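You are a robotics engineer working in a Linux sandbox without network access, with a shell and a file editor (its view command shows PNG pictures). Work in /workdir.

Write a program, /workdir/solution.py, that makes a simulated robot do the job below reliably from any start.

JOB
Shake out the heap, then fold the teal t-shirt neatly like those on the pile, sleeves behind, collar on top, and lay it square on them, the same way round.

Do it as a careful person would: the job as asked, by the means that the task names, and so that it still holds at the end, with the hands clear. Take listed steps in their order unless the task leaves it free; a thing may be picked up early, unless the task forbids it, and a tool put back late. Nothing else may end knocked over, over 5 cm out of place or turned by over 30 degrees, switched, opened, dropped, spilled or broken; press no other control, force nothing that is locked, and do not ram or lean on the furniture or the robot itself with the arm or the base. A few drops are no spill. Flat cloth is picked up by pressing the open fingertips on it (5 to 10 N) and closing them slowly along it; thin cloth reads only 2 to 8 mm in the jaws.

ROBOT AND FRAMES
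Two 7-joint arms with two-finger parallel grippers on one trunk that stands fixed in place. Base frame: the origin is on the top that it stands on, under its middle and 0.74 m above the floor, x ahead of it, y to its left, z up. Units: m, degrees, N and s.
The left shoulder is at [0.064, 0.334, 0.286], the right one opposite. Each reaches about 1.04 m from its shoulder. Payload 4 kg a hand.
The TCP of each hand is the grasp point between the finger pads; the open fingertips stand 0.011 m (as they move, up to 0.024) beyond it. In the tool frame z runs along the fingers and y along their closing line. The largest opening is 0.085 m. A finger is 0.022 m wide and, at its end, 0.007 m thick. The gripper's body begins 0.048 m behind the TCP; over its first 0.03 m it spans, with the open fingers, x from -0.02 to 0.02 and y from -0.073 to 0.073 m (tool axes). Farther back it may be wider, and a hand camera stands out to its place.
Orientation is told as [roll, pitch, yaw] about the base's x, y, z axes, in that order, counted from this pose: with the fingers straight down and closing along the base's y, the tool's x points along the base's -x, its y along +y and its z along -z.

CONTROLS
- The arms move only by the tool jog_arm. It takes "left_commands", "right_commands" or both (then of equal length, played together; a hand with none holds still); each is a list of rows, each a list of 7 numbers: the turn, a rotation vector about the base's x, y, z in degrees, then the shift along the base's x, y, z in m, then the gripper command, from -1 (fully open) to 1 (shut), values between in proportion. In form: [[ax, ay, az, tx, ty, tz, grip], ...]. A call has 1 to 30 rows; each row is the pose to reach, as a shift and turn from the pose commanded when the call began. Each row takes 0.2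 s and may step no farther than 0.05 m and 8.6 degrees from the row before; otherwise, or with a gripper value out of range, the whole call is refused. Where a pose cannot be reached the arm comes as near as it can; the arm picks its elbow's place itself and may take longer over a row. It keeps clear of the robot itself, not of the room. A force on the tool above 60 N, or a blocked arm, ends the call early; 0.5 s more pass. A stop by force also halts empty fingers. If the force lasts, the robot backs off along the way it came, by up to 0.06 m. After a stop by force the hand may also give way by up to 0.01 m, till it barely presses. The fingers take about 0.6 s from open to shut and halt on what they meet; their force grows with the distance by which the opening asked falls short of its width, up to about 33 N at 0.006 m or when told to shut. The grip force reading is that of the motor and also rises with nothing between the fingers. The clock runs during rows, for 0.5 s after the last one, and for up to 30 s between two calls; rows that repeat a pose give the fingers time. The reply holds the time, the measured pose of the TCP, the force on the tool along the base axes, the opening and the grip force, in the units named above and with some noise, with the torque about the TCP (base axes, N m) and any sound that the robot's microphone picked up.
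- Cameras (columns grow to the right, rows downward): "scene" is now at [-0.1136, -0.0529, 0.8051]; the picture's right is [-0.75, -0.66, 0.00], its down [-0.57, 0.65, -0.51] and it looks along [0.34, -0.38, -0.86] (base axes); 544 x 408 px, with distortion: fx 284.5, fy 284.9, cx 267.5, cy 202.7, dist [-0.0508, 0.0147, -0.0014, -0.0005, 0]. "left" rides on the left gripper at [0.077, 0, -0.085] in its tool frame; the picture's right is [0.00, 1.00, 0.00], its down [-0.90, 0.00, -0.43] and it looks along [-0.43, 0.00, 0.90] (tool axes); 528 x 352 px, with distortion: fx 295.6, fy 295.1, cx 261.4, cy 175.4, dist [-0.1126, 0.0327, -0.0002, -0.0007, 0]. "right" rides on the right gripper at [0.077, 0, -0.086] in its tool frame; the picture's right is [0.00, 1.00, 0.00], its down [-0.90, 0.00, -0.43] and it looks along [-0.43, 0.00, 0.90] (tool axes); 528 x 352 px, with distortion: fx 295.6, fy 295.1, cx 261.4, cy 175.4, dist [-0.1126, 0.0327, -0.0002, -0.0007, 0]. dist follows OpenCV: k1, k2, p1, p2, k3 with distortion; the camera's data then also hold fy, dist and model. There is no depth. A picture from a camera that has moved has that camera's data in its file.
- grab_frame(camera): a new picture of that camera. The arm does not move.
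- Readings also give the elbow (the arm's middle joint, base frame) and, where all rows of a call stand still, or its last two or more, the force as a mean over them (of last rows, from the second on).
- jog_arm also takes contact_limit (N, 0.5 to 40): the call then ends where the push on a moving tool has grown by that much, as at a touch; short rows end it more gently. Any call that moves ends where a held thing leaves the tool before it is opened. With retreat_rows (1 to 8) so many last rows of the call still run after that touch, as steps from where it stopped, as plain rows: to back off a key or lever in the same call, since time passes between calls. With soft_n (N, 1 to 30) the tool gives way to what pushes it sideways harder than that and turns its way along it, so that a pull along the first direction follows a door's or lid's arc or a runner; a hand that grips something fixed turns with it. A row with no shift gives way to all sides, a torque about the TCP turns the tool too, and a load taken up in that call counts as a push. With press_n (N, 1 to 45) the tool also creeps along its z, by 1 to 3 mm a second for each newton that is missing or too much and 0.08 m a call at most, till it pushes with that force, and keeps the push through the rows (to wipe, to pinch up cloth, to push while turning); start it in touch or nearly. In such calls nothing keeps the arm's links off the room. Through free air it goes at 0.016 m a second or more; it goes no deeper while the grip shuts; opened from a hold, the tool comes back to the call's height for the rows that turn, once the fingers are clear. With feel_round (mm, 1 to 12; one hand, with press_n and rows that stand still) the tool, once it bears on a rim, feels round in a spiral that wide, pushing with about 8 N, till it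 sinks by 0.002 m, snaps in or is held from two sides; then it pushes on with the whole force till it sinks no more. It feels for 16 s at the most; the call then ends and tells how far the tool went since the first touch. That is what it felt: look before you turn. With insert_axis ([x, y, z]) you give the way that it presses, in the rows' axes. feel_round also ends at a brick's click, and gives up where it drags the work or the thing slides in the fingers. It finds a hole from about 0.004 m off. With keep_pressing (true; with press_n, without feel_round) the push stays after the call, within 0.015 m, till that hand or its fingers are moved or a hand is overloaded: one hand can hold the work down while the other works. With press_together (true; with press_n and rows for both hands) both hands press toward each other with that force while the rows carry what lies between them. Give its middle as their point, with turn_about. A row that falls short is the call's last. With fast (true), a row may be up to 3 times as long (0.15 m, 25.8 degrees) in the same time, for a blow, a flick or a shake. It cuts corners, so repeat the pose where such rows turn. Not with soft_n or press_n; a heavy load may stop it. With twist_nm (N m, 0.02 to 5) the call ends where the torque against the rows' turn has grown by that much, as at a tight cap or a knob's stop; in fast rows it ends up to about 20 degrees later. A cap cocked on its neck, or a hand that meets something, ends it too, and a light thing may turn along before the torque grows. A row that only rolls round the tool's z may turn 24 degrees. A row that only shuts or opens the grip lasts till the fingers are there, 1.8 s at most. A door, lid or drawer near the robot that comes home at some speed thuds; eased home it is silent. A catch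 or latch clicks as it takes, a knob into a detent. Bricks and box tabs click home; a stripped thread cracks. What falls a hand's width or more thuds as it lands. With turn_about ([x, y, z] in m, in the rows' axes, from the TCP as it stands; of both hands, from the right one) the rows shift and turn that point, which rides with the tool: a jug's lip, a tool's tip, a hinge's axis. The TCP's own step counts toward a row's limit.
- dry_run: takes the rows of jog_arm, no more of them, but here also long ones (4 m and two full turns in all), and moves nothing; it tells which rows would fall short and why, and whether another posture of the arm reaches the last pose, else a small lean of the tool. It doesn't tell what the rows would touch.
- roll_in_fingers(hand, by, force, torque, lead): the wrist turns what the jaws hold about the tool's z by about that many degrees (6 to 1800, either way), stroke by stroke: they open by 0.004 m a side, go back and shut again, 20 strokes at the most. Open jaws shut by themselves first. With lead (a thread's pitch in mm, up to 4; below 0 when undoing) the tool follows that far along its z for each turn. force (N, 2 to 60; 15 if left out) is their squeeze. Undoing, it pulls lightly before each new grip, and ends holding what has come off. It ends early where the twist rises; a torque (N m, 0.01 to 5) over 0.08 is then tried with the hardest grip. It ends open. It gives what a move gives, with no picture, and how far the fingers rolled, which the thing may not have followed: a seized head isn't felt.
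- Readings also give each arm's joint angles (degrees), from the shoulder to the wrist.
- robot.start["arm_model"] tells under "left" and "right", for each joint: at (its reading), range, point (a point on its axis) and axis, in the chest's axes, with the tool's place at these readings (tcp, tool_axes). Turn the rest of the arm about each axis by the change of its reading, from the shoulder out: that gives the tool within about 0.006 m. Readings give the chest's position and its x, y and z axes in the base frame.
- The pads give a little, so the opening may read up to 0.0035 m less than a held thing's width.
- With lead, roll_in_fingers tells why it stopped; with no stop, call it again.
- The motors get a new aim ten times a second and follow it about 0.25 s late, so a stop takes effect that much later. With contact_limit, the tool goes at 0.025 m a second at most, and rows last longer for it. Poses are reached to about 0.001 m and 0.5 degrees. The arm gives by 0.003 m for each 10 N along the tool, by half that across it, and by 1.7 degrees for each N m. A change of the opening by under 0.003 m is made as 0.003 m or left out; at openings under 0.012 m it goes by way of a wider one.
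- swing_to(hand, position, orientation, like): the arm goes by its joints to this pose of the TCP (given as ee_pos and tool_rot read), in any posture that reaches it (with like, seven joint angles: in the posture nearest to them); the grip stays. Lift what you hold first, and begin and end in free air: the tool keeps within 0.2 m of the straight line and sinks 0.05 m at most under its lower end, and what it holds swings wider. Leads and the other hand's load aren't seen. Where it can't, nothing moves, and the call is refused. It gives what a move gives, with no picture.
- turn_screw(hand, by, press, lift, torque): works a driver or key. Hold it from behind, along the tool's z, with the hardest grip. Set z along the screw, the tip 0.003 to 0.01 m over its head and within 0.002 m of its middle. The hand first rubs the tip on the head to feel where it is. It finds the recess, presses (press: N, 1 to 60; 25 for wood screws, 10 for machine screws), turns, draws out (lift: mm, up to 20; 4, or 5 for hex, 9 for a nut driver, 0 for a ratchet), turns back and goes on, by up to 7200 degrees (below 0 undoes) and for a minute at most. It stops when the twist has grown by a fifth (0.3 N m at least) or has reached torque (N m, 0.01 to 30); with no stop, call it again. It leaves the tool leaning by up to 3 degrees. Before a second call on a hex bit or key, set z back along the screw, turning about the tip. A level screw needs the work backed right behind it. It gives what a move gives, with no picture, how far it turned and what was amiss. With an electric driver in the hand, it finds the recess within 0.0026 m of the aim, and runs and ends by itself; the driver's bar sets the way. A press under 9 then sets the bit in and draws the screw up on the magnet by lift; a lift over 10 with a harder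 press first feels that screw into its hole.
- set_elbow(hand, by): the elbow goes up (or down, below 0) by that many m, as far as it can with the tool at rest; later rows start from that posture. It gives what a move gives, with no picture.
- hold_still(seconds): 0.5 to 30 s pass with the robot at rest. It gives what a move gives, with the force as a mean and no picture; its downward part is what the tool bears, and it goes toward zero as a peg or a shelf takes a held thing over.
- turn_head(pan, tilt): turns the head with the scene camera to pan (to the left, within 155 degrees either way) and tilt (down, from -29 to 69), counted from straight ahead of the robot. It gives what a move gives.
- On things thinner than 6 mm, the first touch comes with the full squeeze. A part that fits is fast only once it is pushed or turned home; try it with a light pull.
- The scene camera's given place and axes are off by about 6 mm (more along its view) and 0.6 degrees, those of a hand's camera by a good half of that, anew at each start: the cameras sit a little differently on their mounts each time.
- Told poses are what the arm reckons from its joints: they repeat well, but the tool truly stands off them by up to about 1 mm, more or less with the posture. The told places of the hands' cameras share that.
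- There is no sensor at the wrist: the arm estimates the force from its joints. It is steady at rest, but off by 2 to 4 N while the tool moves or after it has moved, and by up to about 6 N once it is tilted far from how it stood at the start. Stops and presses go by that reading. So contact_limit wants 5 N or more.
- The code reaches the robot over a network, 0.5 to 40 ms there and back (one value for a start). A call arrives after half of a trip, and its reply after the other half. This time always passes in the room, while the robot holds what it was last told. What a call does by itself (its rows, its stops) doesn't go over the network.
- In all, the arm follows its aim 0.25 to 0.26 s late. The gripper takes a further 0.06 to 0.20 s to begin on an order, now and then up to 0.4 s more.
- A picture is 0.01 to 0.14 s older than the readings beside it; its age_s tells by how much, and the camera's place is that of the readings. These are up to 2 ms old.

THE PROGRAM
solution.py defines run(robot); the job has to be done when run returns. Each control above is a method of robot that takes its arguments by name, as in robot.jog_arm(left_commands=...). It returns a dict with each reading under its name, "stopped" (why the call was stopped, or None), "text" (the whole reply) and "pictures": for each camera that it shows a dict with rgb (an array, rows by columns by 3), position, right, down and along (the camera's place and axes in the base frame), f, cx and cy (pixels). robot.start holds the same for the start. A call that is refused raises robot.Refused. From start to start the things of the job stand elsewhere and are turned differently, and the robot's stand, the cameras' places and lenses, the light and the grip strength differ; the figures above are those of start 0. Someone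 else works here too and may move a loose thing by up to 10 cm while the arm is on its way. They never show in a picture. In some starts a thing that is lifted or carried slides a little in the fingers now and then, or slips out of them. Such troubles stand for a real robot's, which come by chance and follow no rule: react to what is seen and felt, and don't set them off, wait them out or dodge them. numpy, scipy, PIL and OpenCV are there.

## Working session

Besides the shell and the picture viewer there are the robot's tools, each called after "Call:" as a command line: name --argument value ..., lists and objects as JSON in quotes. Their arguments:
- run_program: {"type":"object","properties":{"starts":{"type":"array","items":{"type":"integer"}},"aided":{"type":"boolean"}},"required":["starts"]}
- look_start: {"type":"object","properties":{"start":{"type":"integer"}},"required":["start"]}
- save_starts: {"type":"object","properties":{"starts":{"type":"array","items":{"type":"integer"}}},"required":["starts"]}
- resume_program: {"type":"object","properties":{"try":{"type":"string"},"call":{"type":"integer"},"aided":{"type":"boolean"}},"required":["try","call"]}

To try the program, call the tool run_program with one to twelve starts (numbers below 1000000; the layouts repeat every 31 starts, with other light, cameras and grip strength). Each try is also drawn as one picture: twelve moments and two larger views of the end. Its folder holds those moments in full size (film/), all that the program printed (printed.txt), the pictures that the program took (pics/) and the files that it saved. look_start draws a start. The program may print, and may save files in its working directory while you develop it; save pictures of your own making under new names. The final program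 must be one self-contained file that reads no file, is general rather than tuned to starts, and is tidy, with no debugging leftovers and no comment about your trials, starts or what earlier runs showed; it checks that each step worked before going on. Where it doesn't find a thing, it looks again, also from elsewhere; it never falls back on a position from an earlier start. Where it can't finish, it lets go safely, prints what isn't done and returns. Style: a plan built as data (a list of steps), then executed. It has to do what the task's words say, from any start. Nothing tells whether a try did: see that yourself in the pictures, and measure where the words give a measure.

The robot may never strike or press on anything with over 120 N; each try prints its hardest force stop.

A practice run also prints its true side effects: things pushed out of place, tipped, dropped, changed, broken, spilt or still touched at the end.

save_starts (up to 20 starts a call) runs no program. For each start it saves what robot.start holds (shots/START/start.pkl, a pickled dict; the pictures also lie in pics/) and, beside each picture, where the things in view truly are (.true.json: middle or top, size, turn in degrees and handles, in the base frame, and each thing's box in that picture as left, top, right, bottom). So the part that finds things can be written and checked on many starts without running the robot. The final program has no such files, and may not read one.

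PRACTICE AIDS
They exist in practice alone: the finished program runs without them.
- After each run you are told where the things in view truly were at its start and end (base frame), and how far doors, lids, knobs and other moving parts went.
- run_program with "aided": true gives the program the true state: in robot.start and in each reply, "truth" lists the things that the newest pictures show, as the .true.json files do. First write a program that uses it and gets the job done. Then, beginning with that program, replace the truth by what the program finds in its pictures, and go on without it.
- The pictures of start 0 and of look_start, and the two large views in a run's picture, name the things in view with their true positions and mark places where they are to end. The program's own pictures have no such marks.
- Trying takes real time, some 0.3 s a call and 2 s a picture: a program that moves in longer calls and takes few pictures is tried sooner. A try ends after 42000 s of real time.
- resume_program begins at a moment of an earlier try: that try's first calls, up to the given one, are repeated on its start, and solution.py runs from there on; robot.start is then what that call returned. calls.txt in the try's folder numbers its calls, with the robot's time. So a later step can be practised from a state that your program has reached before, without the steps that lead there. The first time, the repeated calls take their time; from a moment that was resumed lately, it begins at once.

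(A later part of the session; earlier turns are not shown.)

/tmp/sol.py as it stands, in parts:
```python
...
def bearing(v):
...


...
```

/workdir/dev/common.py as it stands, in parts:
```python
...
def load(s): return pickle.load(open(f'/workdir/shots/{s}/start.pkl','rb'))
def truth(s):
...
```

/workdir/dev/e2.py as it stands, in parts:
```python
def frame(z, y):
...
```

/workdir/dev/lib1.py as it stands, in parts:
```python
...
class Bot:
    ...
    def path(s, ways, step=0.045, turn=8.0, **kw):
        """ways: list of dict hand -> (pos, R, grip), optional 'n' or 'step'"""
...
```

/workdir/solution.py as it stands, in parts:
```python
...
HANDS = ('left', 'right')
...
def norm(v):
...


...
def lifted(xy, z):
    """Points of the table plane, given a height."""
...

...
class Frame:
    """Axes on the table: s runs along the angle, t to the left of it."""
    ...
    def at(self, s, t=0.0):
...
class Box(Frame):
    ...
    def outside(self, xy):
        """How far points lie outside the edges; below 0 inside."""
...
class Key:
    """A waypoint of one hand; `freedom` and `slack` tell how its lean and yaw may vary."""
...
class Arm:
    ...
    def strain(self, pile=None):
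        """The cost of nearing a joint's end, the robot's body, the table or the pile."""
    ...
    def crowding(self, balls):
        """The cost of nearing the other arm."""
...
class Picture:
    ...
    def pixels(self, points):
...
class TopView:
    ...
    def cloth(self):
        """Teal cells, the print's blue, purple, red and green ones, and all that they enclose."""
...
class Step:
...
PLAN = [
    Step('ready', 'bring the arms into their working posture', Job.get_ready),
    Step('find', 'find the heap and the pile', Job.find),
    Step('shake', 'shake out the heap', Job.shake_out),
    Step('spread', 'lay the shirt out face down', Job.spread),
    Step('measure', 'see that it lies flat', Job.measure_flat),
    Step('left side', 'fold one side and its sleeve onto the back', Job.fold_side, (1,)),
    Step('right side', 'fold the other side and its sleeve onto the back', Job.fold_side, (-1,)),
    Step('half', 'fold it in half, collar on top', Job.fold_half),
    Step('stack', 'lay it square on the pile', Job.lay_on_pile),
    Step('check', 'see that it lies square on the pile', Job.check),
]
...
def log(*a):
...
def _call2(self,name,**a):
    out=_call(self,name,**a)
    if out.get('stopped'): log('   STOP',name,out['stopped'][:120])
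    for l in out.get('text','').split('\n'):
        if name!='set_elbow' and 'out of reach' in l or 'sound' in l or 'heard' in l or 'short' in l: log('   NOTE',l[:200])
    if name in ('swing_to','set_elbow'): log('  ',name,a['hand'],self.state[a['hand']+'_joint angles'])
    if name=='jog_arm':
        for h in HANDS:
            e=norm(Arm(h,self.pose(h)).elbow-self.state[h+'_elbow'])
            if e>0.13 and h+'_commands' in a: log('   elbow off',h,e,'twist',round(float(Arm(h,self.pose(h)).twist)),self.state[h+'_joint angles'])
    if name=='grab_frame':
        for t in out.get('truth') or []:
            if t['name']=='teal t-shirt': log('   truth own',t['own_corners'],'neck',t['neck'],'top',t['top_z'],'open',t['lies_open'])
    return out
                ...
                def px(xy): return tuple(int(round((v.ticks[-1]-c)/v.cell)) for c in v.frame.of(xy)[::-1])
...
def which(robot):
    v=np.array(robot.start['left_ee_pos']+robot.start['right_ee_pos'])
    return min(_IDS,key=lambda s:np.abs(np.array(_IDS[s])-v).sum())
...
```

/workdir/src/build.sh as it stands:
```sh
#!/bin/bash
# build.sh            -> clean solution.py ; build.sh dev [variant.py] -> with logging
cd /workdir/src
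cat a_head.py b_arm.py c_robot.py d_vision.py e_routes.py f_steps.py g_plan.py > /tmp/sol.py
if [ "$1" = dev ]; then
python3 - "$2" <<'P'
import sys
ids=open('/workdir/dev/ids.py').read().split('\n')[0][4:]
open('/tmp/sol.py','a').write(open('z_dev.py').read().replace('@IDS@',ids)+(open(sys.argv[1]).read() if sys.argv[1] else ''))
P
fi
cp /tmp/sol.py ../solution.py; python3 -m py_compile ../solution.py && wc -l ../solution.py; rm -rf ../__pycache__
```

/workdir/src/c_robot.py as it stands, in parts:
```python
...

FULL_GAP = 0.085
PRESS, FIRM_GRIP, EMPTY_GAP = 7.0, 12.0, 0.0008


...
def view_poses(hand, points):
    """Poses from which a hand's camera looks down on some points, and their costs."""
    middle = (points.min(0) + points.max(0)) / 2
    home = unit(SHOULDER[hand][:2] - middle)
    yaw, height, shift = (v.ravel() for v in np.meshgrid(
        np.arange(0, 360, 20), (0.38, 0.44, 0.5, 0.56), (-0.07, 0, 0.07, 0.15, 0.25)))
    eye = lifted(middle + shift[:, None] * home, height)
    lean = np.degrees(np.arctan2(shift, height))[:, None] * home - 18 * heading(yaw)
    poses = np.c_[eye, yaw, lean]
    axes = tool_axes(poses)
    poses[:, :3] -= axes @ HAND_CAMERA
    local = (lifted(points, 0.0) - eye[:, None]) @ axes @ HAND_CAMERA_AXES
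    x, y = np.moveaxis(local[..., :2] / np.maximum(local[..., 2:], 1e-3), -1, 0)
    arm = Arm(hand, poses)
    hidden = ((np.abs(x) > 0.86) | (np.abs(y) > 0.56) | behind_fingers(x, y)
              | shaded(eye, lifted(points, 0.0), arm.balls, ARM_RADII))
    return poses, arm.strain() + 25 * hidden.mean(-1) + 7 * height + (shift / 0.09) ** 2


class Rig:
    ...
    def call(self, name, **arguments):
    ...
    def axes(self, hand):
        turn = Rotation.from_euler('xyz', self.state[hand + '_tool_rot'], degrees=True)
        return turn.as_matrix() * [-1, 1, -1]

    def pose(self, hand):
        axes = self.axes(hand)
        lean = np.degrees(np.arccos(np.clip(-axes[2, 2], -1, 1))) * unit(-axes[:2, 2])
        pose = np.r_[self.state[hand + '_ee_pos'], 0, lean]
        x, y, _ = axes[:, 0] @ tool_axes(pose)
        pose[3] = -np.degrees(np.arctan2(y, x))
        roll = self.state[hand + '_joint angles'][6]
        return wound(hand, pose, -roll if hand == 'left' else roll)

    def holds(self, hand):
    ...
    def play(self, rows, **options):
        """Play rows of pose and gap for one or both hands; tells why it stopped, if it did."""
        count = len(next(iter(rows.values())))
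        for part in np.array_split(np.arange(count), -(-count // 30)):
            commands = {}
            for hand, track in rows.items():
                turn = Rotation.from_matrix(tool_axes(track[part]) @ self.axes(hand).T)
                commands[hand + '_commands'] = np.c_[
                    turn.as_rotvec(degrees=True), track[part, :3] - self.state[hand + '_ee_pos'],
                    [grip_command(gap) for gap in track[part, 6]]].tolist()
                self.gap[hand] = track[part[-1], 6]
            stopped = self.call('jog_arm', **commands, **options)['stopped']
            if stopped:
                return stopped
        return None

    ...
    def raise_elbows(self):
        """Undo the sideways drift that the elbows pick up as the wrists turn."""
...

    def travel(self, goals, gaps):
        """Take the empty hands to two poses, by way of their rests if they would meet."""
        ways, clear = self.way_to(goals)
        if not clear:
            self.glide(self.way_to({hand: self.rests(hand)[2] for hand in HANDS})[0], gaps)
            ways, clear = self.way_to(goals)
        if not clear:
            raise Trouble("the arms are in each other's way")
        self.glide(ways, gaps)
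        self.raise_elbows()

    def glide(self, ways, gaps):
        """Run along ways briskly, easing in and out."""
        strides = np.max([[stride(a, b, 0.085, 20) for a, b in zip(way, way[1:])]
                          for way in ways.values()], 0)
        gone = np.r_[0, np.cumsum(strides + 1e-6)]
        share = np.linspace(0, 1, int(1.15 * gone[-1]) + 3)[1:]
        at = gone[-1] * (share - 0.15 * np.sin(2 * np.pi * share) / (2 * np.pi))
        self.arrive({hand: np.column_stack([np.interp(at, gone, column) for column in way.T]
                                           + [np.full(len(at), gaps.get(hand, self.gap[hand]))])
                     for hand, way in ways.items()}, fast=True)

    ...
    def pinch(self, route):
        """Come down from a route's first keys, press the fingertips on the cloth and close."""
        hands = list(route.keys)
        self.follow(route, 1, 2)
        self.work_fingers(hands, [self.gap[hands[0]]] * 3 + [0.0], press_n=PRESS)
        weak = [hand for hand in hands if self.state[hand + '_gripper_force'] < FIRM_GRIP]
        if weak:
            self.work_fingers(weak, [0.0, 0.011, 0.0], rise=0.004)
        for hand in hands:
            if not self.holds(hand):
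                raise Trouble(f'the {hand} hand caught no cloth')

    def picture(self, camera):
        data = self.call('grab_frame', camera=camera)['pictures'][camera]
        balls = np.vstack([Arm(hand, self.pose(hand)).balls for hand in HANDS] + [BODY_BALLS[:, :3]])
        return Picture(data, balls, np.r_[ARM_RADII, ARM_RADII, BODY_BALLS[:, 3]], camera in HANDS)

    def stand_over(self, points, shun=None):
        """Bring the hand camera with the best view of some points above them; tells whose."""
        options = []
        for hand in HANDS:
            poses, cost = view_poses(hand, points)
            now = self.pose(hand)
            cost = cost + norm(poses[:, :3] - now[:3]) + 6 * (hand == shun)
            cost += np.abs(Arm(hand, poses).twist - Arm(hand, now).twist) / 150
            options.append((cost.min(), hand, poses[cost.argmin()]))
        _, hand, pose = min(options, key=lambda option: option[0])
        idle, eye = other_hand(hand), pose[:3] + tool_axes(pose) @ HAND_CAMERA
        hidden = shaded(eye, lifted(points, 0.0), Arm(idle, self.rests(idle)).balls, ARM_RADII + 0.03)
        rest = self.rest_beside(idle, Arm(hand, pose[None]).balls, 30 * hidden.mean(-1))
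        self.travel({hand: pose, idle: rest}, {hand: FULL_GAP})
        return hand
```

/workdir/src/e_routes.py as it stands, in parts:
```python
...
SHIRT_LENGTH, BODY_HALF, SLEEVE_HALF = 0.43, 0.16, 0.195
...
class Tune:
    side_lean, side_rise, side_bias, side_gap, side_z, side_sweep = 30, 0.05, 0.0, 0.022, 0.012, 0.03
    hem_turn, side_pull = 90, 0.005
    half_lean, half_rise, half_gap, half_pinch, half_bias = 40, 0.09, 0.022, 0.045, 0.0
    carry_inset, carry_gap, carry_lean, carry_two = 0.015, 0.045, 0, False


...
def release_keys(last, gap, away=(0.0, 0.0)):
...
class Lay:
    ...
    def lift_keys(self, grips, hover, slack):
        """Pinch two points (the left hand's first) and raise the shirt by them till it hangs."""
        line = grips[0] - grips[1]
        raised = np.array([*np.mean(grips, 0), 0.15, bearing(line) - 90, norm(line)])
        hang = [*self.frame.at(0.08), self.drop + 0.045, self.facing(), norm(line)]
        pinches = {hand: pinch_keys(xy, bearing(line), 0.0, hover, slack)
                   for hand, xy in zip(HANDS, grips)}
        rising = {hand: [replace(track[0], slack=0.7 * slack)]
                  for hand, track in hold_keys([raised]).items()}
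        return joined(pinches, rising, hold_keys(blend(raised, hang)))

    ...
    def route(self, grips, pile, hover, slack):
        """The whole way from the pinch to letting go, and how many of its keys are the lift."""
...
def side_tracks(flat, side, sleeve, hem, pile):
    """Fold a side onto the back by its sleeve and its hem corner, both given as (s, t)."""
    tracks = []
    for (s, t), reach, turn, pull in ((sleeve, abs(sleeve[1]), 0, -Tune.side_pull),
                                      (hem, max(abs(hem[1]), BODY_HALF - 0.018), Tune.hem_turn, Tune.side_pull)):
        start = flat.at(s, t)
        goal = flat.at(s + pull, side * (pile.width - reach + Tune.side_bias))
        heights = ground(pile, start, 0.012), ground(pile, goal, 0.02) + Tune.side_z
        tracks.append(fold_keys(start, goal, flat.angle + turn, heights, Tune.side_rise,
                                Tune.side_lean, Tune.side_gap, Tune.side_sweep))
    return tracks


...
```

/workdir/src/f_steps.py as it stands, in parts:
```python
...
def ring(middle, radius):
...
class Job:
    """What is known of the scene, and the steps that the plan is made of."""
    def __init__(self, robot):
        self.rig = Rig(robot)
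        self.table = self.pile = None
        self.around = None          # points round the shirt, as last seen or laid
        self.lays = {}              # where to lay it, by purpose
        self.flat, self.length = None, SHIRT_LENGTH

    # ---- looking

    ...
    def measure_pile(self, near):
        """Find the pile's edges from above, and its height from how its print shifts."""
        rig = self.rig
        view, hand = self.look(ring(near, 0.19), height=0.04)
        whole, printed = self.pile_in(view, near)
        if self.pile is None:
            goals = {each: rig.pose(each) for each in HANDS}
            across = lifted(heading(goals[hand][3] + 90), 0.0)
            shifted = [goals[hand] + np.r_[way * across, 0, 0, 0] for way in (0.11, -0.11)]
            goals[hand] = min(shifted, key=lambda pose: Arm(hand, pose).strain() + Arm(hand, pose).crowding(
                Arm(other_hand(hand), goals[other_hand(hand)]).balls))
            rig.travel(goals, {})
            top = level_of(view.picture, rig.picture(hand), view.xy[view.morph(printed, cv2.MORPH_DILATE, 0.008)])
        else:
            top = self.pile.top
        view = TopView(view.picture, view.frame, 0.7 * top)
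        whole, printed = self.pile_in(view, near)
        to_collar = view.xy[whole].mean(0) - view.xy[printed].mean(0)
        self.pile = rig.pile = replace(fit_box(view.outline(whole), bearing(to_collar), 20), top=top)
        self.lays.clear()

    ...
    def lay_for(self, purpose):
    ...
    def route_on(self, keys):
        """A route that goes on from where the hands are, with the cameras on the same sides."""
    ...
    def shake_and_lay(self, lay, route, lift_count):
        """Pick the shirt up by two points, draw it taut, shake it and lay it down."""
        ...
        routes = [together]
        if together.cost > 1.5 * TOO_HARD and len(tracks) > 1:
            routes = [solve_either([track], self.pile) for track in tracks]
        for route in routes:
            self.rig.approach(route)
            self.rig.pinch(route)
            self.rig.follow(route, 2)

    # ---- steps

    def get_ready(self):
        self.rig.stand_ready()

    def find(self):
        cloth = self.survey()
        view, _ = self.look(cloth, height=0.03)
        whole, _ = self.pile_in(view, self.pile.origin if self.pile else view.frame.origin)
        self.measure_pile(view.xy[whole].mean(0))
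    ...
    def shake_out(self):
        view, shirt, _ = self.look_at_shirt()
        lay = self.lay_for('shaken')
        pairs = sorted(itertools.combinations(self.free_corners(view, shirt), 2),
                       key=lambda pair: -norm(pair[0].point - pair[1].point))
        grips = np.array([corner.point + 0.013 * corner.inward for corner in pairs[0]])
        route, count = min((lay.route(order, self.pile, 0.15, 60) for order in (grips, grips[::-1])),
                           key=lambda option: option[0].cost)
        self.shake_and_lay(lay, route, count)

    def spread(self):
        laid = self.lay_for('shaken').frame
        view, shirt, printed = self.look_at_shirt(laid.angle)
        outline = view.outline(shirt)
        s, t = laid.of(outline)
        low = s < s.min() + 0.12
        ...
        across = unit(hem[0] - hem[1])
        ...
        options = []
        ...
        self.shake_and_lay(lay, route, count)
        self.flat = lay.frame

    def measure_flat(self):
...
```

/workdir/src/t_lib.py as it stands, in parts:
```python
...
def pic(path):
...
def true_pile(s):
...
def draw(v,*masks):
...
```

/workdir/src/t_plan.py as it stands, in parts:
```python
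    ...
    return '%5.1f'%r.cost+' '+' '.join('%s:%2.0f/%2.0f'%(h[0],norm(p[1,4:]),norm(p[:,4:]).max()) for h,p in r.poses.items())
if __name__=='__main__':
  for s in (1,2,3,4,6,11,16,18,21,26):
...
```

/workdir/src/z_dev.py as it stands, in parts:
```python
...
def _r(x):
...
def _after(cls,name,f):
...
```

```bash
cd /workdir/src; python3 - <<'P'
s=open('c_robot.py').read()
s=s.replace("    def travel(self, goals, gaps):","    def travel(self, goals, gaps, pause=0):")
s=s.replace('''        self.glide(ways, gaps)
        self.raise_elbows()''','''        self.glide(ways, gaps, pause)
        self.raise_elbows()''')
s=s.replace('''    def glide(self, ways, gaps):
        """Run along ways briskly, easing in and out."""''','''    def glide(self, ways, gaps, pause=0):
        """Run along ways briskly, easing in and out, and stand still for some rows."""''')
s=s.replace("        share = np.linspace(0, 1, int(1.15 * gone[-1]) + 3)[1:]\n","        share = np.r_[np.linspace(0, 1, int(1.15 * gone[-1]) + 3)[1:], np.ones(pause)]\n")
s=s.replace("self.travel({hand: pose, idle: rest}, {hand: FULL_GAP})","self.travel({hand: pose, idle: rest}, {hand: FULL_GAP}, SETTLE)")
s=s.replace("FULL_GAP = 0.085\n","FULL_GAP = 0.085\nSETTLE = 2                  # still rows before a picture\n")
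open('c_robot.py','w').write(s)
s=open('f_steps.py').read()
s=s.replace("rig.travel(goals, {})\n            top","rig.travel(goals, {}, SETTLE)\n            top")
s=s.replace("corner.point + 0.013 * corner.inward","corner.point + Tune.tip_inset * corner.inward")
s=s.replace('''        self.shake_and_lay(lay, route, count)

    def spread(self):
        laid = self.lay_for('shaken').frame
''','''        self.shake_and_lay(lay, route, count)
        self.hem_end = lay.frame

    def spread(self):
        laid = self.hem_end
''')
s=s.replace("        self.flat = lay.frame\n","        self.flat, self.hem_end = lay.frame, Frame(lay.frame.at(lay.run), lay.frame.angle + 180)\n")
s=s.replace("        self.flat, self.length = None, SHIRT_LENGTH\n","        self.flat, self.length = None, SHIRT_LENGTH\n        self.hem_end = self.outline = None\n")
s=s.replace('''    # ---- steps
''','''    def let_go(self):
        """Put down what the hands hold, open them and raise them clear of the cloth."""
        rig = self.rig
        holding = [hand for hand in HANDS if rig.holds(hand)]
        keys = {}
        for hand in HANDS:
            pose = rig.pose(hand)
            here = Key(pose[:3], pose[3], max(rig.gap[hand], 0.035), pose[4:])
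            keys[hand] = [replace(here, point=lifted(pose[:2], max(pose[2], 0.14)))] * 4
            if hand in holding:
                low = replace(here, point=lifted(pose[:2], min(pose[2], 0.1)), gap=0.0)
                keys[hand] = [low] + release_keys(low, 0.035)
        rig.play(rig.rows(self.route_on(keys), 1))
        if holding:
            self.around = ring(np.mean([rig.pose(hand)[:2] for hand in holding], 0), 0.3)

    # ---- steps
''')
open('f_steps.py','w').write(s)
s=open('e_routes.py').read()
s=s.replace("    hem_turn, side_pull = 90, 0.005\n","    hem_turn, sleeve_turn, side_pull, tip_inset = 90, 0, 0.005, 0.022\n")
s=s.replace("(sleeve, abs(sleeve[1]), 0, -Tune","(sleeve, abs(sleeve[1]), Tune.sleeve_turn, -Tune")
open('e_routes.py','w').write(s)
P
cat > g_plan.py <<'E'


# ---------------------------------------------------------------- the plan

@dataclass
class Step:
    name: str
    aim: str
    action: object
    fallback: str       # the step to go back to, unless the trouble names another
    arguments: tuple = ()


PLAN = [
    Step('ready', 'bring the arms into their working posture', Job.get_ready, 'find'),
    Step('find', 'find the heap and the pile', Job.find, 'find'),
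    Step('shake', 'shake out the heap', Job.shake_out, 'shake'),
    Step('spread', 'lay the shirt out face down', Job.spread, 'shake'),
    Step('measure', 'see that it lies flat', Job.measure_flat, 'spread'),
    Step('left side', 'fold one side and its sleeve onto the back', Job.fold_side, 'measure', (1,)),
    Step('right side', 'fold the other side onto the back', Job.fold_side, 'right side', (-1,)),
    Step('half', 'fold it in half, collar on top', Job.fold_half, 'half'),
    Step('stack', 'lay it square on the pile', Job.lay_on_pile, 'stack'),
    Step('check', 'see that it lies square on the pile', Job.check, 'check'),
]
MOST_SETBACKS = 2


def run(robot):
    job, names = Job(robot), [step.name for step in PLAN]
    index = setbacks = 0
    while index < len(PLAN):
        step = PLAN[index]
        try:
            step.action(job, *step.arguments)
            index += 1
        except Trouble as trouble:
            job.let_go()
            setbacks += 1
            if setbacks > MOST_SETBACKS:
                print(f'Giving up, as {trouble}. Not done:', '; '.join(s.aim for s in PLAN[index:]))
                return
            index = names.index(trouble.then or step.fallback)
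E
cat > t_mock.py <<'E'
"""python3 t_mock.py starts... : runs ../solution.py (dev build) on a kinematic mock"""
import sys,os,time,pickle,glob,json; sys.path.insert(0,'/workdir/dev')
from common import truth,load,loadpic
import numpy as np, cv2
SRC=open('/workdir/solution.py').read()
TAB=pickle.load(open('/workdir/dev/tables.pkl','rb'))
HEAP=np.array([(0.13,0),(0.11,0.05),(0.085,0.055),(0.06,0.08),(0.02,0.065),(-0.04,0.06),(-0.08,0.045),(-0.07,0.015),(-0.12,0.005),(-0.095,-0.075),(-0.075,-0.07),(-0.05,-0.087),(0.03,-0.095),(0.08,-0.075)])
def half(p): return np.array(list(p)+[(s,-t) for s,t in p[::-1]])
FLAT=half([(0.008,0),(0,0.055),(0.02,0.095),(0.06,0.16),(0.11,0.195),(0.18,0.18),(0.2,0.16),(0.43,0.16)])
SHAKEN=half([(0.03,0),(0.03,0.16),(0.22,0.165),(0.27,0.21),(0.33,0.21),(0.28,0.08),(0.24,0)])
DOTS=[((0.0,0),(230,225,50)),((0.02,-0.034),(40,170,90)),((0.06,-0.034),(45,125,220)),((0.08,0),(140,80,200)),((0.06,0.034),(200,60,65)),((0.02,0.034),(240,130,70))]
def mock(s):
    os.makedirs(f'/tmp/mock/{s}',exist_ok=True); os.chdir(f'/tmp/mock/{s}')
    for f in glob.glob('*.png'): os.remove(f)
    G={}; exec(SRC,G); g=type('g',(),G); Frame,R=G['Frame'],G['Rotation']
    tr=truth(s); p=[t for t in tr if 'folded' in t['name'] and t['centre'][2]>0.02][0]
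    pile=G['Box'](np.array(p['centre'][:2]),p['yaw']+90,0.222,0.184,0.04)
    oc=np.array([t for t in tr if t['name']=='teal t-shirt'][0]['own_corners'])[:,:2]
    W=dict(frame=Frame(oc[2:].mean(0),G['bearing'](oc[3]-oc[2])),poly=HEAP,dots=None,taut=0.41)
    class Refused(Exception): pass
    class Rob:
        def __init__(self):
            self.start=load(s); self.st={k:v for k,v in self.start.items() if k!='pictures'}; self.t=0; self.cpu=time.process_time()
        def axes(self,h): return R.from_euler('xyz',self.st[h+'_tool_rot'],degrees=True).as_matrix()*[-1,1,-1]
        def put(self,h,pos,ax):
            st=self.st; st[h+'_ee_pos']=list(map(float,pos)); st[h+'_tool_rot']=R.from_matrix(ax*[-1,1,-1]).as_euler('xyz',degrees=True).tolist()
            lean=np.degrees(np.arccos(np.clip(-ax[2,2],-1,1)))*G['unit'](-ax[:2,2]); pose=np.r_[pos,0,lean]
            x,y,_=ax[:,0]@G['tool_axes'](pose); pose[3]=-np.degrees(np.arctan2(y,x)); a=G['Arm'](h,pose)
            st[h+'_elbow']=a.elbow.tolist(); st[h+'_joint angles']=[0,10,0,90,0,80,float(a.twist)*(-1 if h=='left' else 1)]
            return a
        def out(self,dt,stopped=None,**k):
            self.t+=dt+time.process_time()-self.cpu; self.st['time_s']=self.t; o=dict(self.st,stopped=stopped,text='',**k); self.cpu=time.process_time(); return o
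        def swing_to(self,hand,position,orientation,like):
            self.put(hand,position,R.from_euler('xyz',orientation,degrees=True).as_matrix()*[-1,1,-1]); return self.out(7)
        def set_elbow(self,**k): return self.out(2)
        def turn_head(self,**k): return self.out(1)
        def hold_still(self,seconds): return self.out(seconds)
        def jog_arm(self,fast=False,press_n=None,contact_limit=None,**k):
            c={h[:-9]:np.array(v) for h,v in k.items() if h.endswith('_commands')}; n=len(next(iter(c.values()))); m=3 if fast else 1; stopped=None
            base={h:(np.array(self.st[h+'_ee_pos']),self.axes(h)) for h in c}
            for h,rows in c.items():
                if len(rows)!=n or n>30: raise Refused('count')
                r=np.vstack([np.zeros(7),rows]); q=R.from_rotvec(r[:,:3],degrees=True)
                if np.linalg.norm(np.diff(r[:,3:6],axis=0),axis=1).max()>0.05*m or np.degrees((q[1:]*q[:-1].inv()).magnitude()).max()>8.6*m: raise Refused('step too far')
            worst=0
            for i in range(n):
                A={h:self.put(h,base[h][0]+c[h][i,3:6],R.from_rotvec(c[h][i,:3],degrees=True).as_matrix()@base[h][1]) if h in c else self.put(h,np.array(self.st[h+'_ee_pos']),self.axes(h)) for h in ('left','right')}
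                v=[float(A[h].strain(pile)) for h in A]+[float(A['left'].crowding(A['right'].balls))]
                if max(v)>worst: worst=max(v); why=np.round(v,1).tolist(),i,n
                if contact_limit and len(c)==2 and np.linalg.norm(np.subtract(self.st['left_ee_pos'],self.st['right_ee_pos']))>W['taut']-0.01: stopped='force'; break
            if worst>4: G['log']('   MOCK strain l,r,crowd',why)
            for h in c:
                gap=(1-c[h][-1,6])*0.0425; self.st[h+'_width']=max(gap,0.004); self.st[h+'_gripper_force']=30 if gap<1e-4 else 0
            return self.out(0.2*n+0.5+(2 if press_n or contact_limit else 0),stopped)
        def grab_frame(self,camera):
            if camera=='scene': return self.out(0,pictures=self.start['pictures'])
            t=time.process_time()
            d=dict(self.start['pictures'][camera]); ax=self.axes(camera); ca=ax@G['HAND_CAMERA_AXES']; ca/=np.linalg.norm(ca,axis=0)
            d.update(position=np.array(self.st[camera+'_ee_pos'])+ax@G['HAND_CAMERA'],right=ca[:,0],down=ca[:,1],along=ca[:,2])
            im=np.zeros_like(d['rgb']); im[:]=(190,155,105); d['rgb']=im; P=G['Picture'](d,np.zeros((0,3)),[],False)
            def poly(xy,z,col):
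                xy=np.vstack([np.linspace(a,b,12) for a,b in zip(xy,np.roll(xy,-1,0))]); px=P.pixels(G['lifted'](xy,z)); px=px[px[:,0]>-9000]
                if len(px)>2: cv2.fillPoly(im,[np.round(px*16).astype(np.int32)],col,cv2.LINE_AA,4)
            def dots(f,z):
                for (a,b),col in DOTS: poly(G['ring'](f.at(a,b),0.018),z,col)
            poly(pile.at(*(np.array([(1,1),(1,-1),(-1,-1),(-1,1)])*[0.111,0.092]).T),0.03,(65,170,170)); dots(Frame(pile.at(-0.015),pile.angle+180),0.04)
            xy=W['frame'].at(*W['poly'].T); z=W.get('z',0.008)
            poly(xy,z,(65,170,170))
            if W['dots']: dots(W['dots'],z)
            self.cpu+=time.process_time()-t
            return self.out(0,pictures={camera:d})
    Rob.Refused=Refused
    J=G['Job']; sal=J.shake_and_lay
    def sal2(self,lay,*a,**k):
        W['taut']=lay.width+0.01; o=sal(self,lay,*a,**k); W.update(frame=lay.frame,poly=SHAKEN if lay.run<0.35 else FLAT,dots=None)
        if lay.run<0.35 and ((self.rig_first_left_is_3)!=lay.forward): W['dots']=Frame(lay.frame.at(0.2),lay.frame.angle+180)
        return o
    J.shake_and_lay=sal2
    pin=G['Rig'].pinch
    def pin2(self,route,*a,**k):
        job=G['_JOB'][0]; step=G['_STEP'][0]
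        if step=='shake': job.rig_first_left_is_3=bool(np.linalg.norm(route.poses['left'][1,:2]-oc[3])<0.06)
        if 'side' in step:
            k_=1 if 'left' in step else -1; q=W['poly'].copy(); q[:,1]=k_*np.minimum(k_*q[:,1],0.092); W['poly']=q
        if step=='half':
            f=W['frame']; W.update(frame=Frame(f.at(0.34),f.angle),poly=np.array([(1,1),(1,-1),(-1,-1),(-1,1)])*[0.111,0.092],dots=Frame(f.at(0.325),f.angle+180),z=0.06 if pile.outside(f.at(0.34))<0 else 0.02)
        if step=='stack': W.update(frame=pile,dots=Frame(pile.at(-0.015),pile.angle+180),z=0.06)
        return pin(self,route,*a,**k)
    G['Rig'].pinch=pin2
    try: G['run'](Rob())
    except Exception as e:
        import traceback; G['log']('CRASH',traceback.format_exc())
    return s
if __name__=='__main__':
    from multiprocessing import Pool
    cv2.setNumThreads(1)
    L=[int(a) for a in sys.argv[1:]] or list(range(31))
    for s in Pool(2).imap(mock,L):
        lines=open(f'/tmp/mock/{s}/log.txt').read().split('\n')
        print(s,'t',lines[-2].split()[0] if lines[-2].split() else '','routes',' '.join(l.split()[3] for l in lines if ' route ' in l),*['\n     '+l[:150] for l in lines if 'TROUBLE' in l or 'MOCK' in l or 'Error' in l])
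E
cat > v2.py <<'E'
def variant(s): pass
E
./build.sh dev v2.py; OMP_NUM_THREADS=1 OPENBLAS_NUM_THREADS=1 python3 t_mock.py 5 24; cat /tmp/mock/5/log.txt | cut -c1-200
```

```text
1399 ../solution.py
5 t 129.6 routes 0.6 5.0 0.0 0.5 18.2 0.1 
       61.7     5    MOCK strain l,r,crowd ([0.2, 9.9, 0.0], 0, 7)
24 t 132.7 routes 5.3 6.5 0.1 1.0 19.7 0.2
   0.0     0 STEP ready
   7.0     0    swing_to left [0, 10, 0, 90, 0, 80, -0.0]
  14.0     0    swing_to right [0, 10, 0, 90, 0, 80, 0.0]
  14.0     0 STEP find
  18.3     1    look v01_find.png left eye [0.548, -0.057, 0.5]
  20.5     2    look v02_find.png right eye [0.596, -0.239, 0.5]
  22.1     2    pile [0.596, -0.237] -89.905 0.227 0.184 0.039
  22.1     3 STEP shake
  25.1     3    look v03_shake.png left eye [0.579, 0.044, 0.38]
  25.1     3    route 0.6 l at [0.658, 0.119] yaw 39 lean 6/11 r at [0.5, -0.01] yaw 39 lean 0/6
  31.8     3    fingers l w0.0040 g30 z0.030 F[0.0, 0.0, 0.0] r w0.0040 g30 z0.030 F[0.0, 0.0, 0.0]
  38.1     3    STOP jog_arm force
  38.1     3    taut 0.426 l w0.0040 g30 z0.355 F[0.0, 0.0, 0.0] r w0.0040 g30 z0.355 F[0.0, 0.0, 0.0]
  44.7     3 STEP spread
  47.0     3    look v04_spread.png right eye [0.351, -0.023, 0.56]
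  47.0     5    route 5.0 l at [0.329, 0.193] yaw 250 lean 6/22 r at [0.236, -0.062] yaw 70 lean 0/35
  55.3     5    fingers l w0.0040 g30 z0.030 F[0.0, 0.0, 0.0] r w0.0040 g30 z0.030 F[0.0, 0.0, 0.0]
  61.7     5    STOP jog_arm force
  61.7     5    taut 0.338 l w0.0040 g30 z0.475 F[0.0, 0.0, 0.0] r w0.0040 g30 z0.475 F[0.0, 0.0, 0.0]
  61.7     5    MOCK strain l,r,crowd ([0.2, 9.9, 0.0], 0, 7)
  69.1     5 STEP measure
  71.9     5    look v05_measure.png right eye [0.344, 0.121, 0.56]
  71.9     5    outline s -0.0 0.43 len 0.428 0.03:-120/118 0.06:-163/163 0.12:-192/194 0.18:-179/181 0.24:-160/160 0.30:-158/160 0.36:-160/160 0.40:-160/160
  71.9     5 STEP left side
  71.9     5    route 0.0 l at [0.547, 0.035] yaw 30 lean 0/30 r at [0.274, -0.084] yaw 120 lean 0/30
  78.1     5    fingers l w0.0040 g30 z0.030 F[0.0, 0.0, 0.0] r w0.0040 g30 z0.030 F[0.0, 0.0, 0.0]
  83.8     5    look v06_leftside.png right eye [0.265, -0.004, 0.56]
  83.8     5    outline s -0.001 0.428 len 0.428 0.03:-117/91 0.06:-161/93 0.12:-193/93 0.18:-179/93 0.24:-159/93 0.30:-159/93 0.36:-159/93 0.40:-159/92
  83.8     5 STEP right side
  83.8     5    route 0.5 l at [0.371, 0.339] yaw 30 lean 0/30 r at [0.132, 0.161] yaw 120 lean 6/30
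  90.1     5    fingers l w0.0040 g30 z0.030 F[0.0, 0.0, 0.0] r w0.0040 g30 z0.030 F[0.0, 0.0, 0.0]
  95.7     5    look v07_rightside.png right eye [0.309, 0.092, 0.56]
  95.7     5    outline s 0.0 0.428 len 0.428 0.03:-91/93 0.06:-91/91 0.12:-91/91 0.18:-91/93 0.24:-91/91 0.30:-91/93 0.36:-91/93 0.40:-91/93
  95.7     5 STEP half
  95.7     5    route 18.2 r at [0.564, 0.165] yaw -60 lean 18/41 l at [0.491, 0.289] yaw -60 lean 6/22
 102.6     5    fingers l w0.0040 g30 z0.030 F[0.0, 0.0, 0.0] r w0.0040 g30 z0.030 F[0.0, 0.0, 0.0]
 108.1     5 STEP stack
 110.8     5    look v08_stack.png right eye [0.269, 0.077, 0.44]
 110.8     5    route 0.1 r at [0.347, 0.123] yaw -60 lean 0/0
 116.7     6    fingers l w0.0220 g0 z0.270 F[0.0, 0.0, 0.0] r w0.0040 g30 z0.038 F[0.0, 0.0, 0.0]
 127.9     6 STEP check
 129.6     6    look v09_check.png right eye [0.596, -0.237, 0.44]
 129.6     6 END
```

```bash
cd /workdir/src; sed -i "s/>W\['taut'\]-0.01: stopped/>W['taut']-0.035: stopped/" t_mock.py; time OMP_NUM_THREADS=1 OPENBLAS_NUM_THREADS=1 python3 t_mock.py 2>&1 | cut -c1-170
```

```text
Giving up, as I can't see the shirt. Not done: find the heap and the pile; shake out the heap; lay the shirt out face down; see that it lies flat; fold one side and its s
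Giving up, as I can't see the shirt. Not done: find the heap and the pile; shake out the heap; lay the shirt out face down; see that it lies flat; fold one side and its s
Giving up, as I can't see the shirt. Not done: find the heap and the pile; shake out the heap; lay the shirt out face down; see that it lies flat; fold one side and its s
Giving up, as I can't see the shirt. Not done: find the heap and the pile; shake out the heap; lay the shirt out face down; see that it lies flat; fold one side and its s
Giving up, as the cloth lies where the hands cannot get at it. Not done: lay it square on the pile; see that it lies square on the pile
Giving up, as I can't see the shirt. Not done: find the heap and the pile; shake out the heap; lay the shirt out face down; see that it lies flat; fold one side and its s
Giving up, as I can't see the shirt. Not done: find the heap and the pile; shake out the heap; lay the shirt out face down; see that it lies flat; fold one side and its s
Giving up, as the cloth lies where the hands cannot get at it. Not done: lay it square on the pile; see that it lies square on the pile
Giving up, as I can't see the shirt. Not done: lay it square on the pile; see that it lies square on the pile
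0 t 133.5 routes 11.6 3.3 0.0 0.0 14.3 0.0
1 t 127.6 routes 9.7 4.2 0.1 0.3 13.1 0.0
2 t 125.9 routes 6.6 4.5 0.1 0.2 13.5 
      111.4     5 TROUBLE I can't see the shirt -> find l w0.0220 g0 z0.270 F[0.0, 0.0, 0.0] r w0.0850 g0 z0.335 F[0.0, 0.0, 0.0] 
      117.9     5 TROUBLE I can't see the shirt -> find l w0.0850 g0 z0.270 F[0.0, 0.0, 0.0] r w0.0850 g0 z0.395 F[0.0, 0.0, 0.0] 
      124.5     5 TROUBLE I can't see the shirt -> find l w0.0850 g0 z0.270 F[0.0, 0.0, 0.0] r w0.0850 g0 z0.395 F[0.0, 0.0, 0.0]
3 t 163.7 routes 11.2 24.3 5.5 0.9 0.7 0.8 11.7 0.1 
       47.4     4    MOCK strain l,r,crowd ([0.0, 0.5, 7.0], 9, 10) 
       55.1     4 TROUBLE the robot refused a move (step too far) -> None l w0.0040 g30 z0.030 F[0.0, 0.0, 0.0] r w0.0040 g30 z0.030 F[0.0, 0.0, 0.0]
4 t 123.0 routes 3.2 2.9 0.0 0.0 15.1 
      110.7     5 TROUBLE I can't see the shirt -> find l w0.0220 g0 z0.270 F[0.0, 0.0, 0.0] r w0.0850 g0 z0.335 F[0.0, 0.0, 0.0] 
      117.4     5 TROUBLE I can't see the shirt -> find l w0.0850 g0 z0.396 F[0.0, 0.0, 0.0] r w0.0850 g0 z0.395 F[0.0, 0.0, 0.0] 
      121.5     5 TROUBLE I can't see the shirt -> find l w0.0850 g0 z0.396 F[0.0, 0.0, 0.0] r w0.0850 g0 z0.395 F[0.0, 0.0, 0.0]
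5 t 129.6 routes 0.6 5.0 0.0 0.5 18.2 0.1 
       61.6     5    MOCK strain l,r,crowd ([0.2, 9.9, 0.0], 0, 7)
6 t 119.6 routes 11.2 4.0 0.0 0.3 11.2 
      108.9     4 TROUBLE I can't see the shirt -> find l w0.0850 g0 z0.335 F[0.0, 0.0, 0.0] r w0.0220 g0 z0.270 F[0.0, 0.0, 0.0] 
      114.0     4 TROUBLE I can't see the shirt -> find l w0.0850 g0 z0.455 F[0.0, 0.0, 0.0] r w0.0850 g0 z0.395 F[0.0, 0.0, 0.0] 
      118.2     5 TROUBLE I can't see the shirt -> find l w0.0850 g0 z0.455 F[0.0, 0.0, 0.0] r w0.0850 g0 z0.395 F[0.0, 0.0, 0.0]
7 t 131.3 routes 3.6 6.3 0.1 1.2 19.4 0.2 
       62.0     5    MOCK strain l,r,crowd ([0.1, 20.2, 0.0], 0, 7)
8 t 143.7 routes 1.7 4.8 0.0 0.3 0.3 6.9 104.2 104.2 103.5 
      113.6     5    MOCK strain l,r,crowd ([6.1, 0.0, 0.0], 23, 26) 
      125.9     5 TROUBLE the cloth lies where the hands cannot get at it -> None l w0.0850 g0 z0.335 F[0.0, 0.0, 0.0] r w0.0850 g0 z0.335 F[0.0, 0.0, 0.0] 
      134.3     6 TROUBLE the cloth lies where the hands cannot get at it -> None l w0.0850 g0 z0.335 F[0.0, 0.0, 0.0] r w0.0850 g0 z0.270 F[0.0, 0.0, 0.0] 
      142.3     6 TROUBLE the cloth lies where the hands cannot get at it -> None l w0.0850 g0 z0.270 F[0.0, 0.0, 0.0] r w0.0850 g0 z0.335 F[0.0, 0.0, 0.0]
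9 t 134.7 routes 0.5 42.4 3.2 0.5 19.3 0.5 
       54.4     4    MOCK strain l,r,crowd ([40.6, 0.1, 0.0], 11, 12) 
       57.3     4    MOCK strain l,r,crowd ([22.6, 0.1, 0.0], 0, 2) 
       60.2     4    MOCK strain l,r,crowd ([19.5, 0.4, 0.0], 0, 7) 
       62.1     4    MOCK strain l,r,crowd ([25.6, 0.1, 0.0], 1, 25)
10 t 128.3 routes 2.4 7.0 0.0 1.8 19.8 0.2 
       60.2     4    MOCK strain l,r,crowd ([0.0, 17.6, 0.0], 0, 7)
11 t 152.3 routes 6.1 85.2 5.2 3.8 0.5 2.2 13.3 0.0 
       45.9     4 TROUBLE the cloth lies where the hands cannot get at it -> None l w0.0350 g0 z0.120 F[0.0, 0.0, 0.0] r w0.0850 g0 z0.455 F[0.0, 0.0, 0.0]
12 t 132.3 routes 3.8 5.7 0.1 0.6 18.7 0.3 
       63.7     4    MOCK strain l,r,crowd ([0.0, 9.8, 0.0], 0, 7)
13 t 128.4 routes 0.4 4.8 0.0 0.0 15.8 0.2 
       61.1     5    MOCK strain l,r,crowd ([0.0, 15.5, 0.0], 0, 7)
14 t 134.9 routes 4.2 3.9 0.5 1.0 18.7 0.0
15 t 131.3 routes 11.0 1.7 0.0 0.0 11.9 0.1
16 t 120.7 routes 12.3 4.1 0.3 1.7 11.6 
       31.1     3    MOCK strain l,r,crowd ([0.5, 5.0, 0.1], 0, 12) 
      110.1     4 TROUBLE I can't see the shirt -> find l w0.0850 g0 z0.335 F[0.0, 0.0, 0.0] r w0.0220 g0 z0.270 F[0.0, 0.0, 0.0] 
      115.1     4 TROUBLE I can't see the shirt -> find l w0.0850 g0 z0.455 F[0.0, 0.0, 0.0] r w0.0850 g0 z0.395 F[0.0, 0.0, 0.0] 
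      119.3     5 TROUBLE I can't see the shirt -> find l w0.0850 g0 z0.455 F[0.0, 0.0, 0.0] r w0.0850 g0 z0.395 F[0.0, 0.0, 0.0]
17 t 130.3 routes 1.6 4.7 0.0 0.0 15.9 0.2 
       62.0     5    MOCK strain l,r,crowd ([0.0, 14.4, 0.0], 0, 7)
18 t 120.2 routes 11.7 3.6 0.0 0.2 11.2 
      108.3     4 TROUBLE I can't see the shirt -> find l w0.0850 g0 z0.335 F[0.0, 0.0, 0.0] r w0.0220 g0 z0.270 F[0.0, 0.0, 0.0] 
      114.6     4 TROUBLE I can't see the shirt -> find l w0.0850 g0 z0.456 F[0.0, 0.0, 0.0] r w0.0850 g0 z0.395 F[0.0, 0.0, 0.0] 
      118.8     5 TROUBLE I can't see the shirt -> find l w0.0850 g0 z0.456 F[0.0, 0.0, 0.0] r w0.0850 g0 z0.395 F[0.0, 0.0, 0.0]
19 t 128.7 routes 3.0 1.9 0.0 0.0 11.4 0.3
20 t 144.3 routes 0.5 5.7 1.1 1.3 1.1 4.0 86.9 83.1 88.3 
       61.2     4    MOCK strain l,r,crowd ([0.1, 12.6, 0.0], 0, 7) 
      126.0     5 TROUBLE the cloth lies where the hands cannot get at it -> None l w0.0850 g0 z0.336 F[0.0, 0.0, 0.0] r w0.0850 g0 z0.270 F[0.0, 0.0, 0.0] 
      135.0     6 TROUBLE the cloth lies where the hands cannot get at it -> None l w0.0850 g0 z0.270 F[0.0, 0.0, 0.0] r w0.0850 g0 z0.336 F[0.0, 0.0, 0.0] 
      142.8     6 TROUBLE the cloth lies where the hands cannot get at it -> None l w0.0850 g0 z0.336 F[0.0, 0.0, 0.0] r w0.0850 g0 z0.270 F[0.0, 0.0, 0.0]
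21 t 121.6 routes 9.9 3.5 0.0 0.0 12.4 
      109.5     4 TROUBLE I can't see the shirt -> find l w0.0850 g0 z0.335 F[0.0, 0.0, 0.0] r w0.0220 g0 z0.177 F[0.0, 0.0, 0.0] 
      115.2     5 TROUBLE I can't see the shirt -> find l w0.0850 g0 z0.270 F[0.0, 0.0, 0.0] r w0.0850 g0 z0.395 F[0.0, 0.0, 0.0] 
      120.2     5 TROUBLE I can't see the shirt -> find l w0.0850 g0 z0.270 F[0.0, 0.0, 0.0] r w0.0850 g0 z0.395 F[0.0, 0.0, 0.0]
22 t 132.9 routes 1.3 29.4 2.9 1.1 18.1 0.5 
       55.8     5    MOCK strain l,r,crowd ([26.5, 0.1, 0.0], 11, 12) 
       58.7     5    MOCK strain l,r,crowd ([11.7, 0.1, 0.0], 0, 2) 
       61.6     5    MOCK strain l,r,crowd ([28.6, 0.0, 0.0], 1, 7) 
       63.5     5    MOCK strain l,r,crowd ([44.1, 0.1, 0.0], 2, 25)
23 t 129.0 routes 0.7 5.6 0.0 0.2 17.8 0.0
24 t 132.6 routes 5.3 6.5 0.1 1.0 19.7 0.2
25 t 128.8 routes 2.6 4.9 0.0 0.0 20.3 0.1 
      102.1     5    MOCK strain l,r,crowd ([4.7, 0.4, 0.4], 22, 25)
26 t 127.8 routes 8.7 12.3 0.0 0.6 12.2 0.0 
       53.9     3    MOCK strain l,r,crowd ([0.0, 0.1, 138.1], 11, 30)
27 t 130.7 routes 4.7 4.7 0.0 0.1 15.8 0.1 
       62.6     4    MOCK strain l,r,crowd ([0.1, 10.6, 0.0], 0, 7)
28 t 128.5 routes 9.3 2.4 0.0 0.0 12.2 0.0
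29 t 132.2 routes 9.6 0.7 0.0 0.0 14.2 0.3
30 t 349.1 routes 5.6 0.6 0.8 0.8 0.9 2.5 15.1 0.6 0.9 1.0 1.0 2.5 15.1 0.6 0.9 1.0 1.0 2.5 
      119.9     4 TROUBLE I can't see the shirt -> find l w0.0220 g0 z0.270 F[0.0, 0.0, 0.0] r w0.0850 g0 z0.335 F[0.0, 0.0, 0.0] 
      233.8     7 TROUBLE I can't see the shirt -> find l w0.0220 g0 z0.270 F[0.0, 0.0, 0.0] r w0.0850 g0 z0.335 F[0.0, 0.0, 0.0] 
      347.7    11 TROUBLE I can't see the shirt -> find l w0.0220 g0 z0.270 F[0.0, 0.0, 0.0] r w0.0850 g0 z0.335 F[0.0, 0.0, 0.0]
real	1m29.265s
user	2m37.383s
sys	0m10.040s
```

```bash
cd /workdir/src; sed -i 's/hang = \[\*self.frame.at(0.08), self.drop/hang = [*self.frame.at(0.13), self.drop/' e_routes.py
cat >> z_dev.py <<'E'
def _scene(job,*a,**k): job.rig.picture('scene')
def _aim(job,*a,**k):
    m=job.lay_for('forward').frame.at(0.25); job.rig.call('turn_head',pan=float(bearing(m)),tilt=52.0)
    log('   lays',{k:(_r(v.frame.origin),_r(v.frame.angle),v.forward,_r(v.cost)) for k,v in job.lays.items() if v})
_after(Job,'find',_aim); _after(Job,'shake',_scene)
E
cat > v2.py <<'E'
def variant(s):
    L=[5,7,10,12,13,17,23,24,19,29,1,4]; k=L.index(s) if s in L else 0
    v=dict(tip_inset=(0.016,0.023,0.030)[k%3])
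    v.update([{},dict(side_lean=0,side_sweep=0),dict(side_lean=45,side_rise=0.04),dict(sleeve_turn=90),dict(hem_turn=0),dict(side_rise=0.08)][k%6])
    v.update([{},dict(half_lean=0),dict(half_lean=55,half_pinch=0.03),dict(half_pinch=0.03,half_rise=0.13)][k%4])
    v.update([{},dict(carry_lean=40),dict(carry_two=True),dict(carry_inset=0.03),dict(carry_inset=0.005,carry_gap=0.06,carry_lean=40)][k%5])
    for a,b in v.items(): setattr(Tune,a,b)
    log('start',s,v)
E
./build.sh dev v2.py;  OMP_NUM_THREADS=1 OPENBLAS_NUM_THREADS=1 python3 t_mock.py 5 7 10 12 13 17 23 24 19 29 1 4 2>&1 | cut -c1-150
```

```text
1411 ../solution.py
Giving up, as the cloth lies where the hands cannot get at it. Not done: lay it square on the pile; see that it lies square on the pile
Giving up, as I can't see the shirt. Not done: find the heap and the pile; shake out the heap; lay the shirt out face down; see that it lies flat; fol
Giving up, as the cloth lies where the hands cannot get at it. Not done: lay it square on the pile; see that it lies square on the pile
Giving up, as I can't see the shirt. Not done: find the heap and the pile; shake out the heap; lay the shirt out face down; see that it lies flat; fol
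5 t 130.6 routes 0.1 4.8 0.0 0.5 18.2 0.1 
       62.5     4    MOCK strain l,r,crowd ([0.1, 6.2, 0.0], 0, 7)
7 t 130.3 routes 3.5 4.2 0.0 0.0 8.1 0.3
10 t 152.7 routes 2.8 6.2 1.5 4.7 2.0 5.4 105.5 108.8 106.5 
      131.8     6 TROUBLE the cloth lies where the hands cannot get at it -> None l w0.0850 g0 z0.270 F[0.0, 0.0, 0.0] r w0.0850 g0 z0.332 F[0.0, 0.0,
      135.4     6    MOCK strain l,r,crowd ([0.0, 24.7, 0.0], 0, 20) 
      141.5     6 TROUBLE the cloth lies where the hands cannot get at it -> None l w0.0850 g0 z0.337 F[0.0, 0.0, 0.0] r w0.0850 g0 z0.270 F[0.0, 0.0,
      151.0     7 TROUBLE the cloth lies where the hands cannot get at it -> None l w0.0850 g0 z0.270 F[0.0, 0.0, 0.0] r w0.0850 g0 z0.332 F[0.0, 0.0,
12 t 133.9 routes 3.1 5.5 0.1 0.6 18.3 0.4 
       64.8     4    MOCK strain l,r,crowd ([0.1, 6.4, 0.0], 0, 7)
13 t 129.8 routes 0.5 4.6 0.0 0.0 15.8 0.5 
       62.1     4    MOCK strain l,r,crowd ([0.0, 11.8, 0.0], 0, 7)
17 t 131.1 routes 2.1 5.1 0.4 1.0 4.0 1.6 
       63.0     5    MOCK strain l,r,crowd ([0.0, 4.1, 0.0], 0, 7)
23 t 151.2 routes 0.5 6.0 0.5 1.9 2.5 4.9 230.9 234.2 232.6 
      128.9     5 TROUBLE the cloth lies where the hands cannot get at it -> None l w0.0850 g0 z0.334 F[0.0, 0.0, 0.0] r w0.0850 g0 z0.335 F[0.0, 0.0,
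      141.0     6 TROUBLE the cloth lies where the hands cannot get at it -> None l w0.0850 g0 z0.270 F[0.0, 0.0, 0.0] r w0.0850 g0 z0.336 F[0.0, 0.0,
      149.8     6 TROUBLE the cloth lies where the hands cannot get at it -> None l w0.0850 g0 z0.332 F[0.0, 0.0, 0.0] r w0.0850 g0 z0.270 F[0.0, 0.0,
24 t 134.7 routes 5.2 6.3 0.0 1.1 19.9 12.7
19 t 130.5 routes 3.4 1.9 0.0 0.5 11.4 0.3
29 t 178.5 routes 9.2 17.0 3.2 16.5 0.8 0.2 10.7 12.3 
       59.0     4 TROUBLE the robot refused a move (step too far) -> None l w0.0040 g30 z0.030 F[0.0, 0.0, 0.0] r w0.0040 g30 z0.030 F[0.0, 0.0, 0.0] 
       96.8     5    MOCK strain l,r,crowd ([0.0, 0.0, 127.5], 13, 18) 
      160.5     6    MOCK strain l,r,crowd ([0.0, 5.8, 0.0], 1, 2) 
      161.4     6    MOCK strain l,r,crowd ([0.0, 5.8, 0.0], 0, 4)
1 t 130.8 routes 9.7 4.2 0.6 3.5 28.8 
      105.3     5    MOCK strain l,r,crowd ([11.6, 0.2, 0.5], 1, 2) 
      106.2     5    MOCK strain l,r,crowd ([11.6, 0.2, 0.5], 0, 4) 
      117.9     5 TROUBLE I can't see the shirt -> find l w0.0220 g0 z0.270 F[0.0, 0.0, 0.0] r w0.0850 g0 z0.335 F[0.0, 0.0, 0.0] 
      124.8     5 TROUBLE I can't see the shirt -> find l w0.0850 g0 z0.395 F[0.0, 0.0, 0.0] r w0.0850 g0 z0.270 F[0.0, 0.0, 0.0] 
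      129.4     5 TROUBLE I can't see the shirt -> find l w0.0850 g0 z0.395 F[0.0, 0.0, 0.0] r w0.0850 g0 z0.270 F[0.0, 0.0, 0.0]
4 t 124.7 routes 4.1 2.9 0.0 0.0 16.9 
      112.4     4 TROUBLE I can't see the shirt -> find l w0.0220 g0 z0.270 F[0.0, 0.0, 0.0] r w0.0850 g0 z0.335 F[0.0, 0.0, 0.0] 
      119.1     5 TROUBLE I can't see the shirt -> find l w0.0850 g0 z0.396 F[0.0, 0.0, 0.0] r w0.0850 g0 z0.395 F[0.0, 0.0, 0.0] 
      123.3     5 TROUBLE I can't see the shirt -> find l w0.0850 g0 z0.396 F[0.0, 0.0, 0.0] r w0.0850 g0 z0.395 F[0.0, 0.0, 0.0]
```

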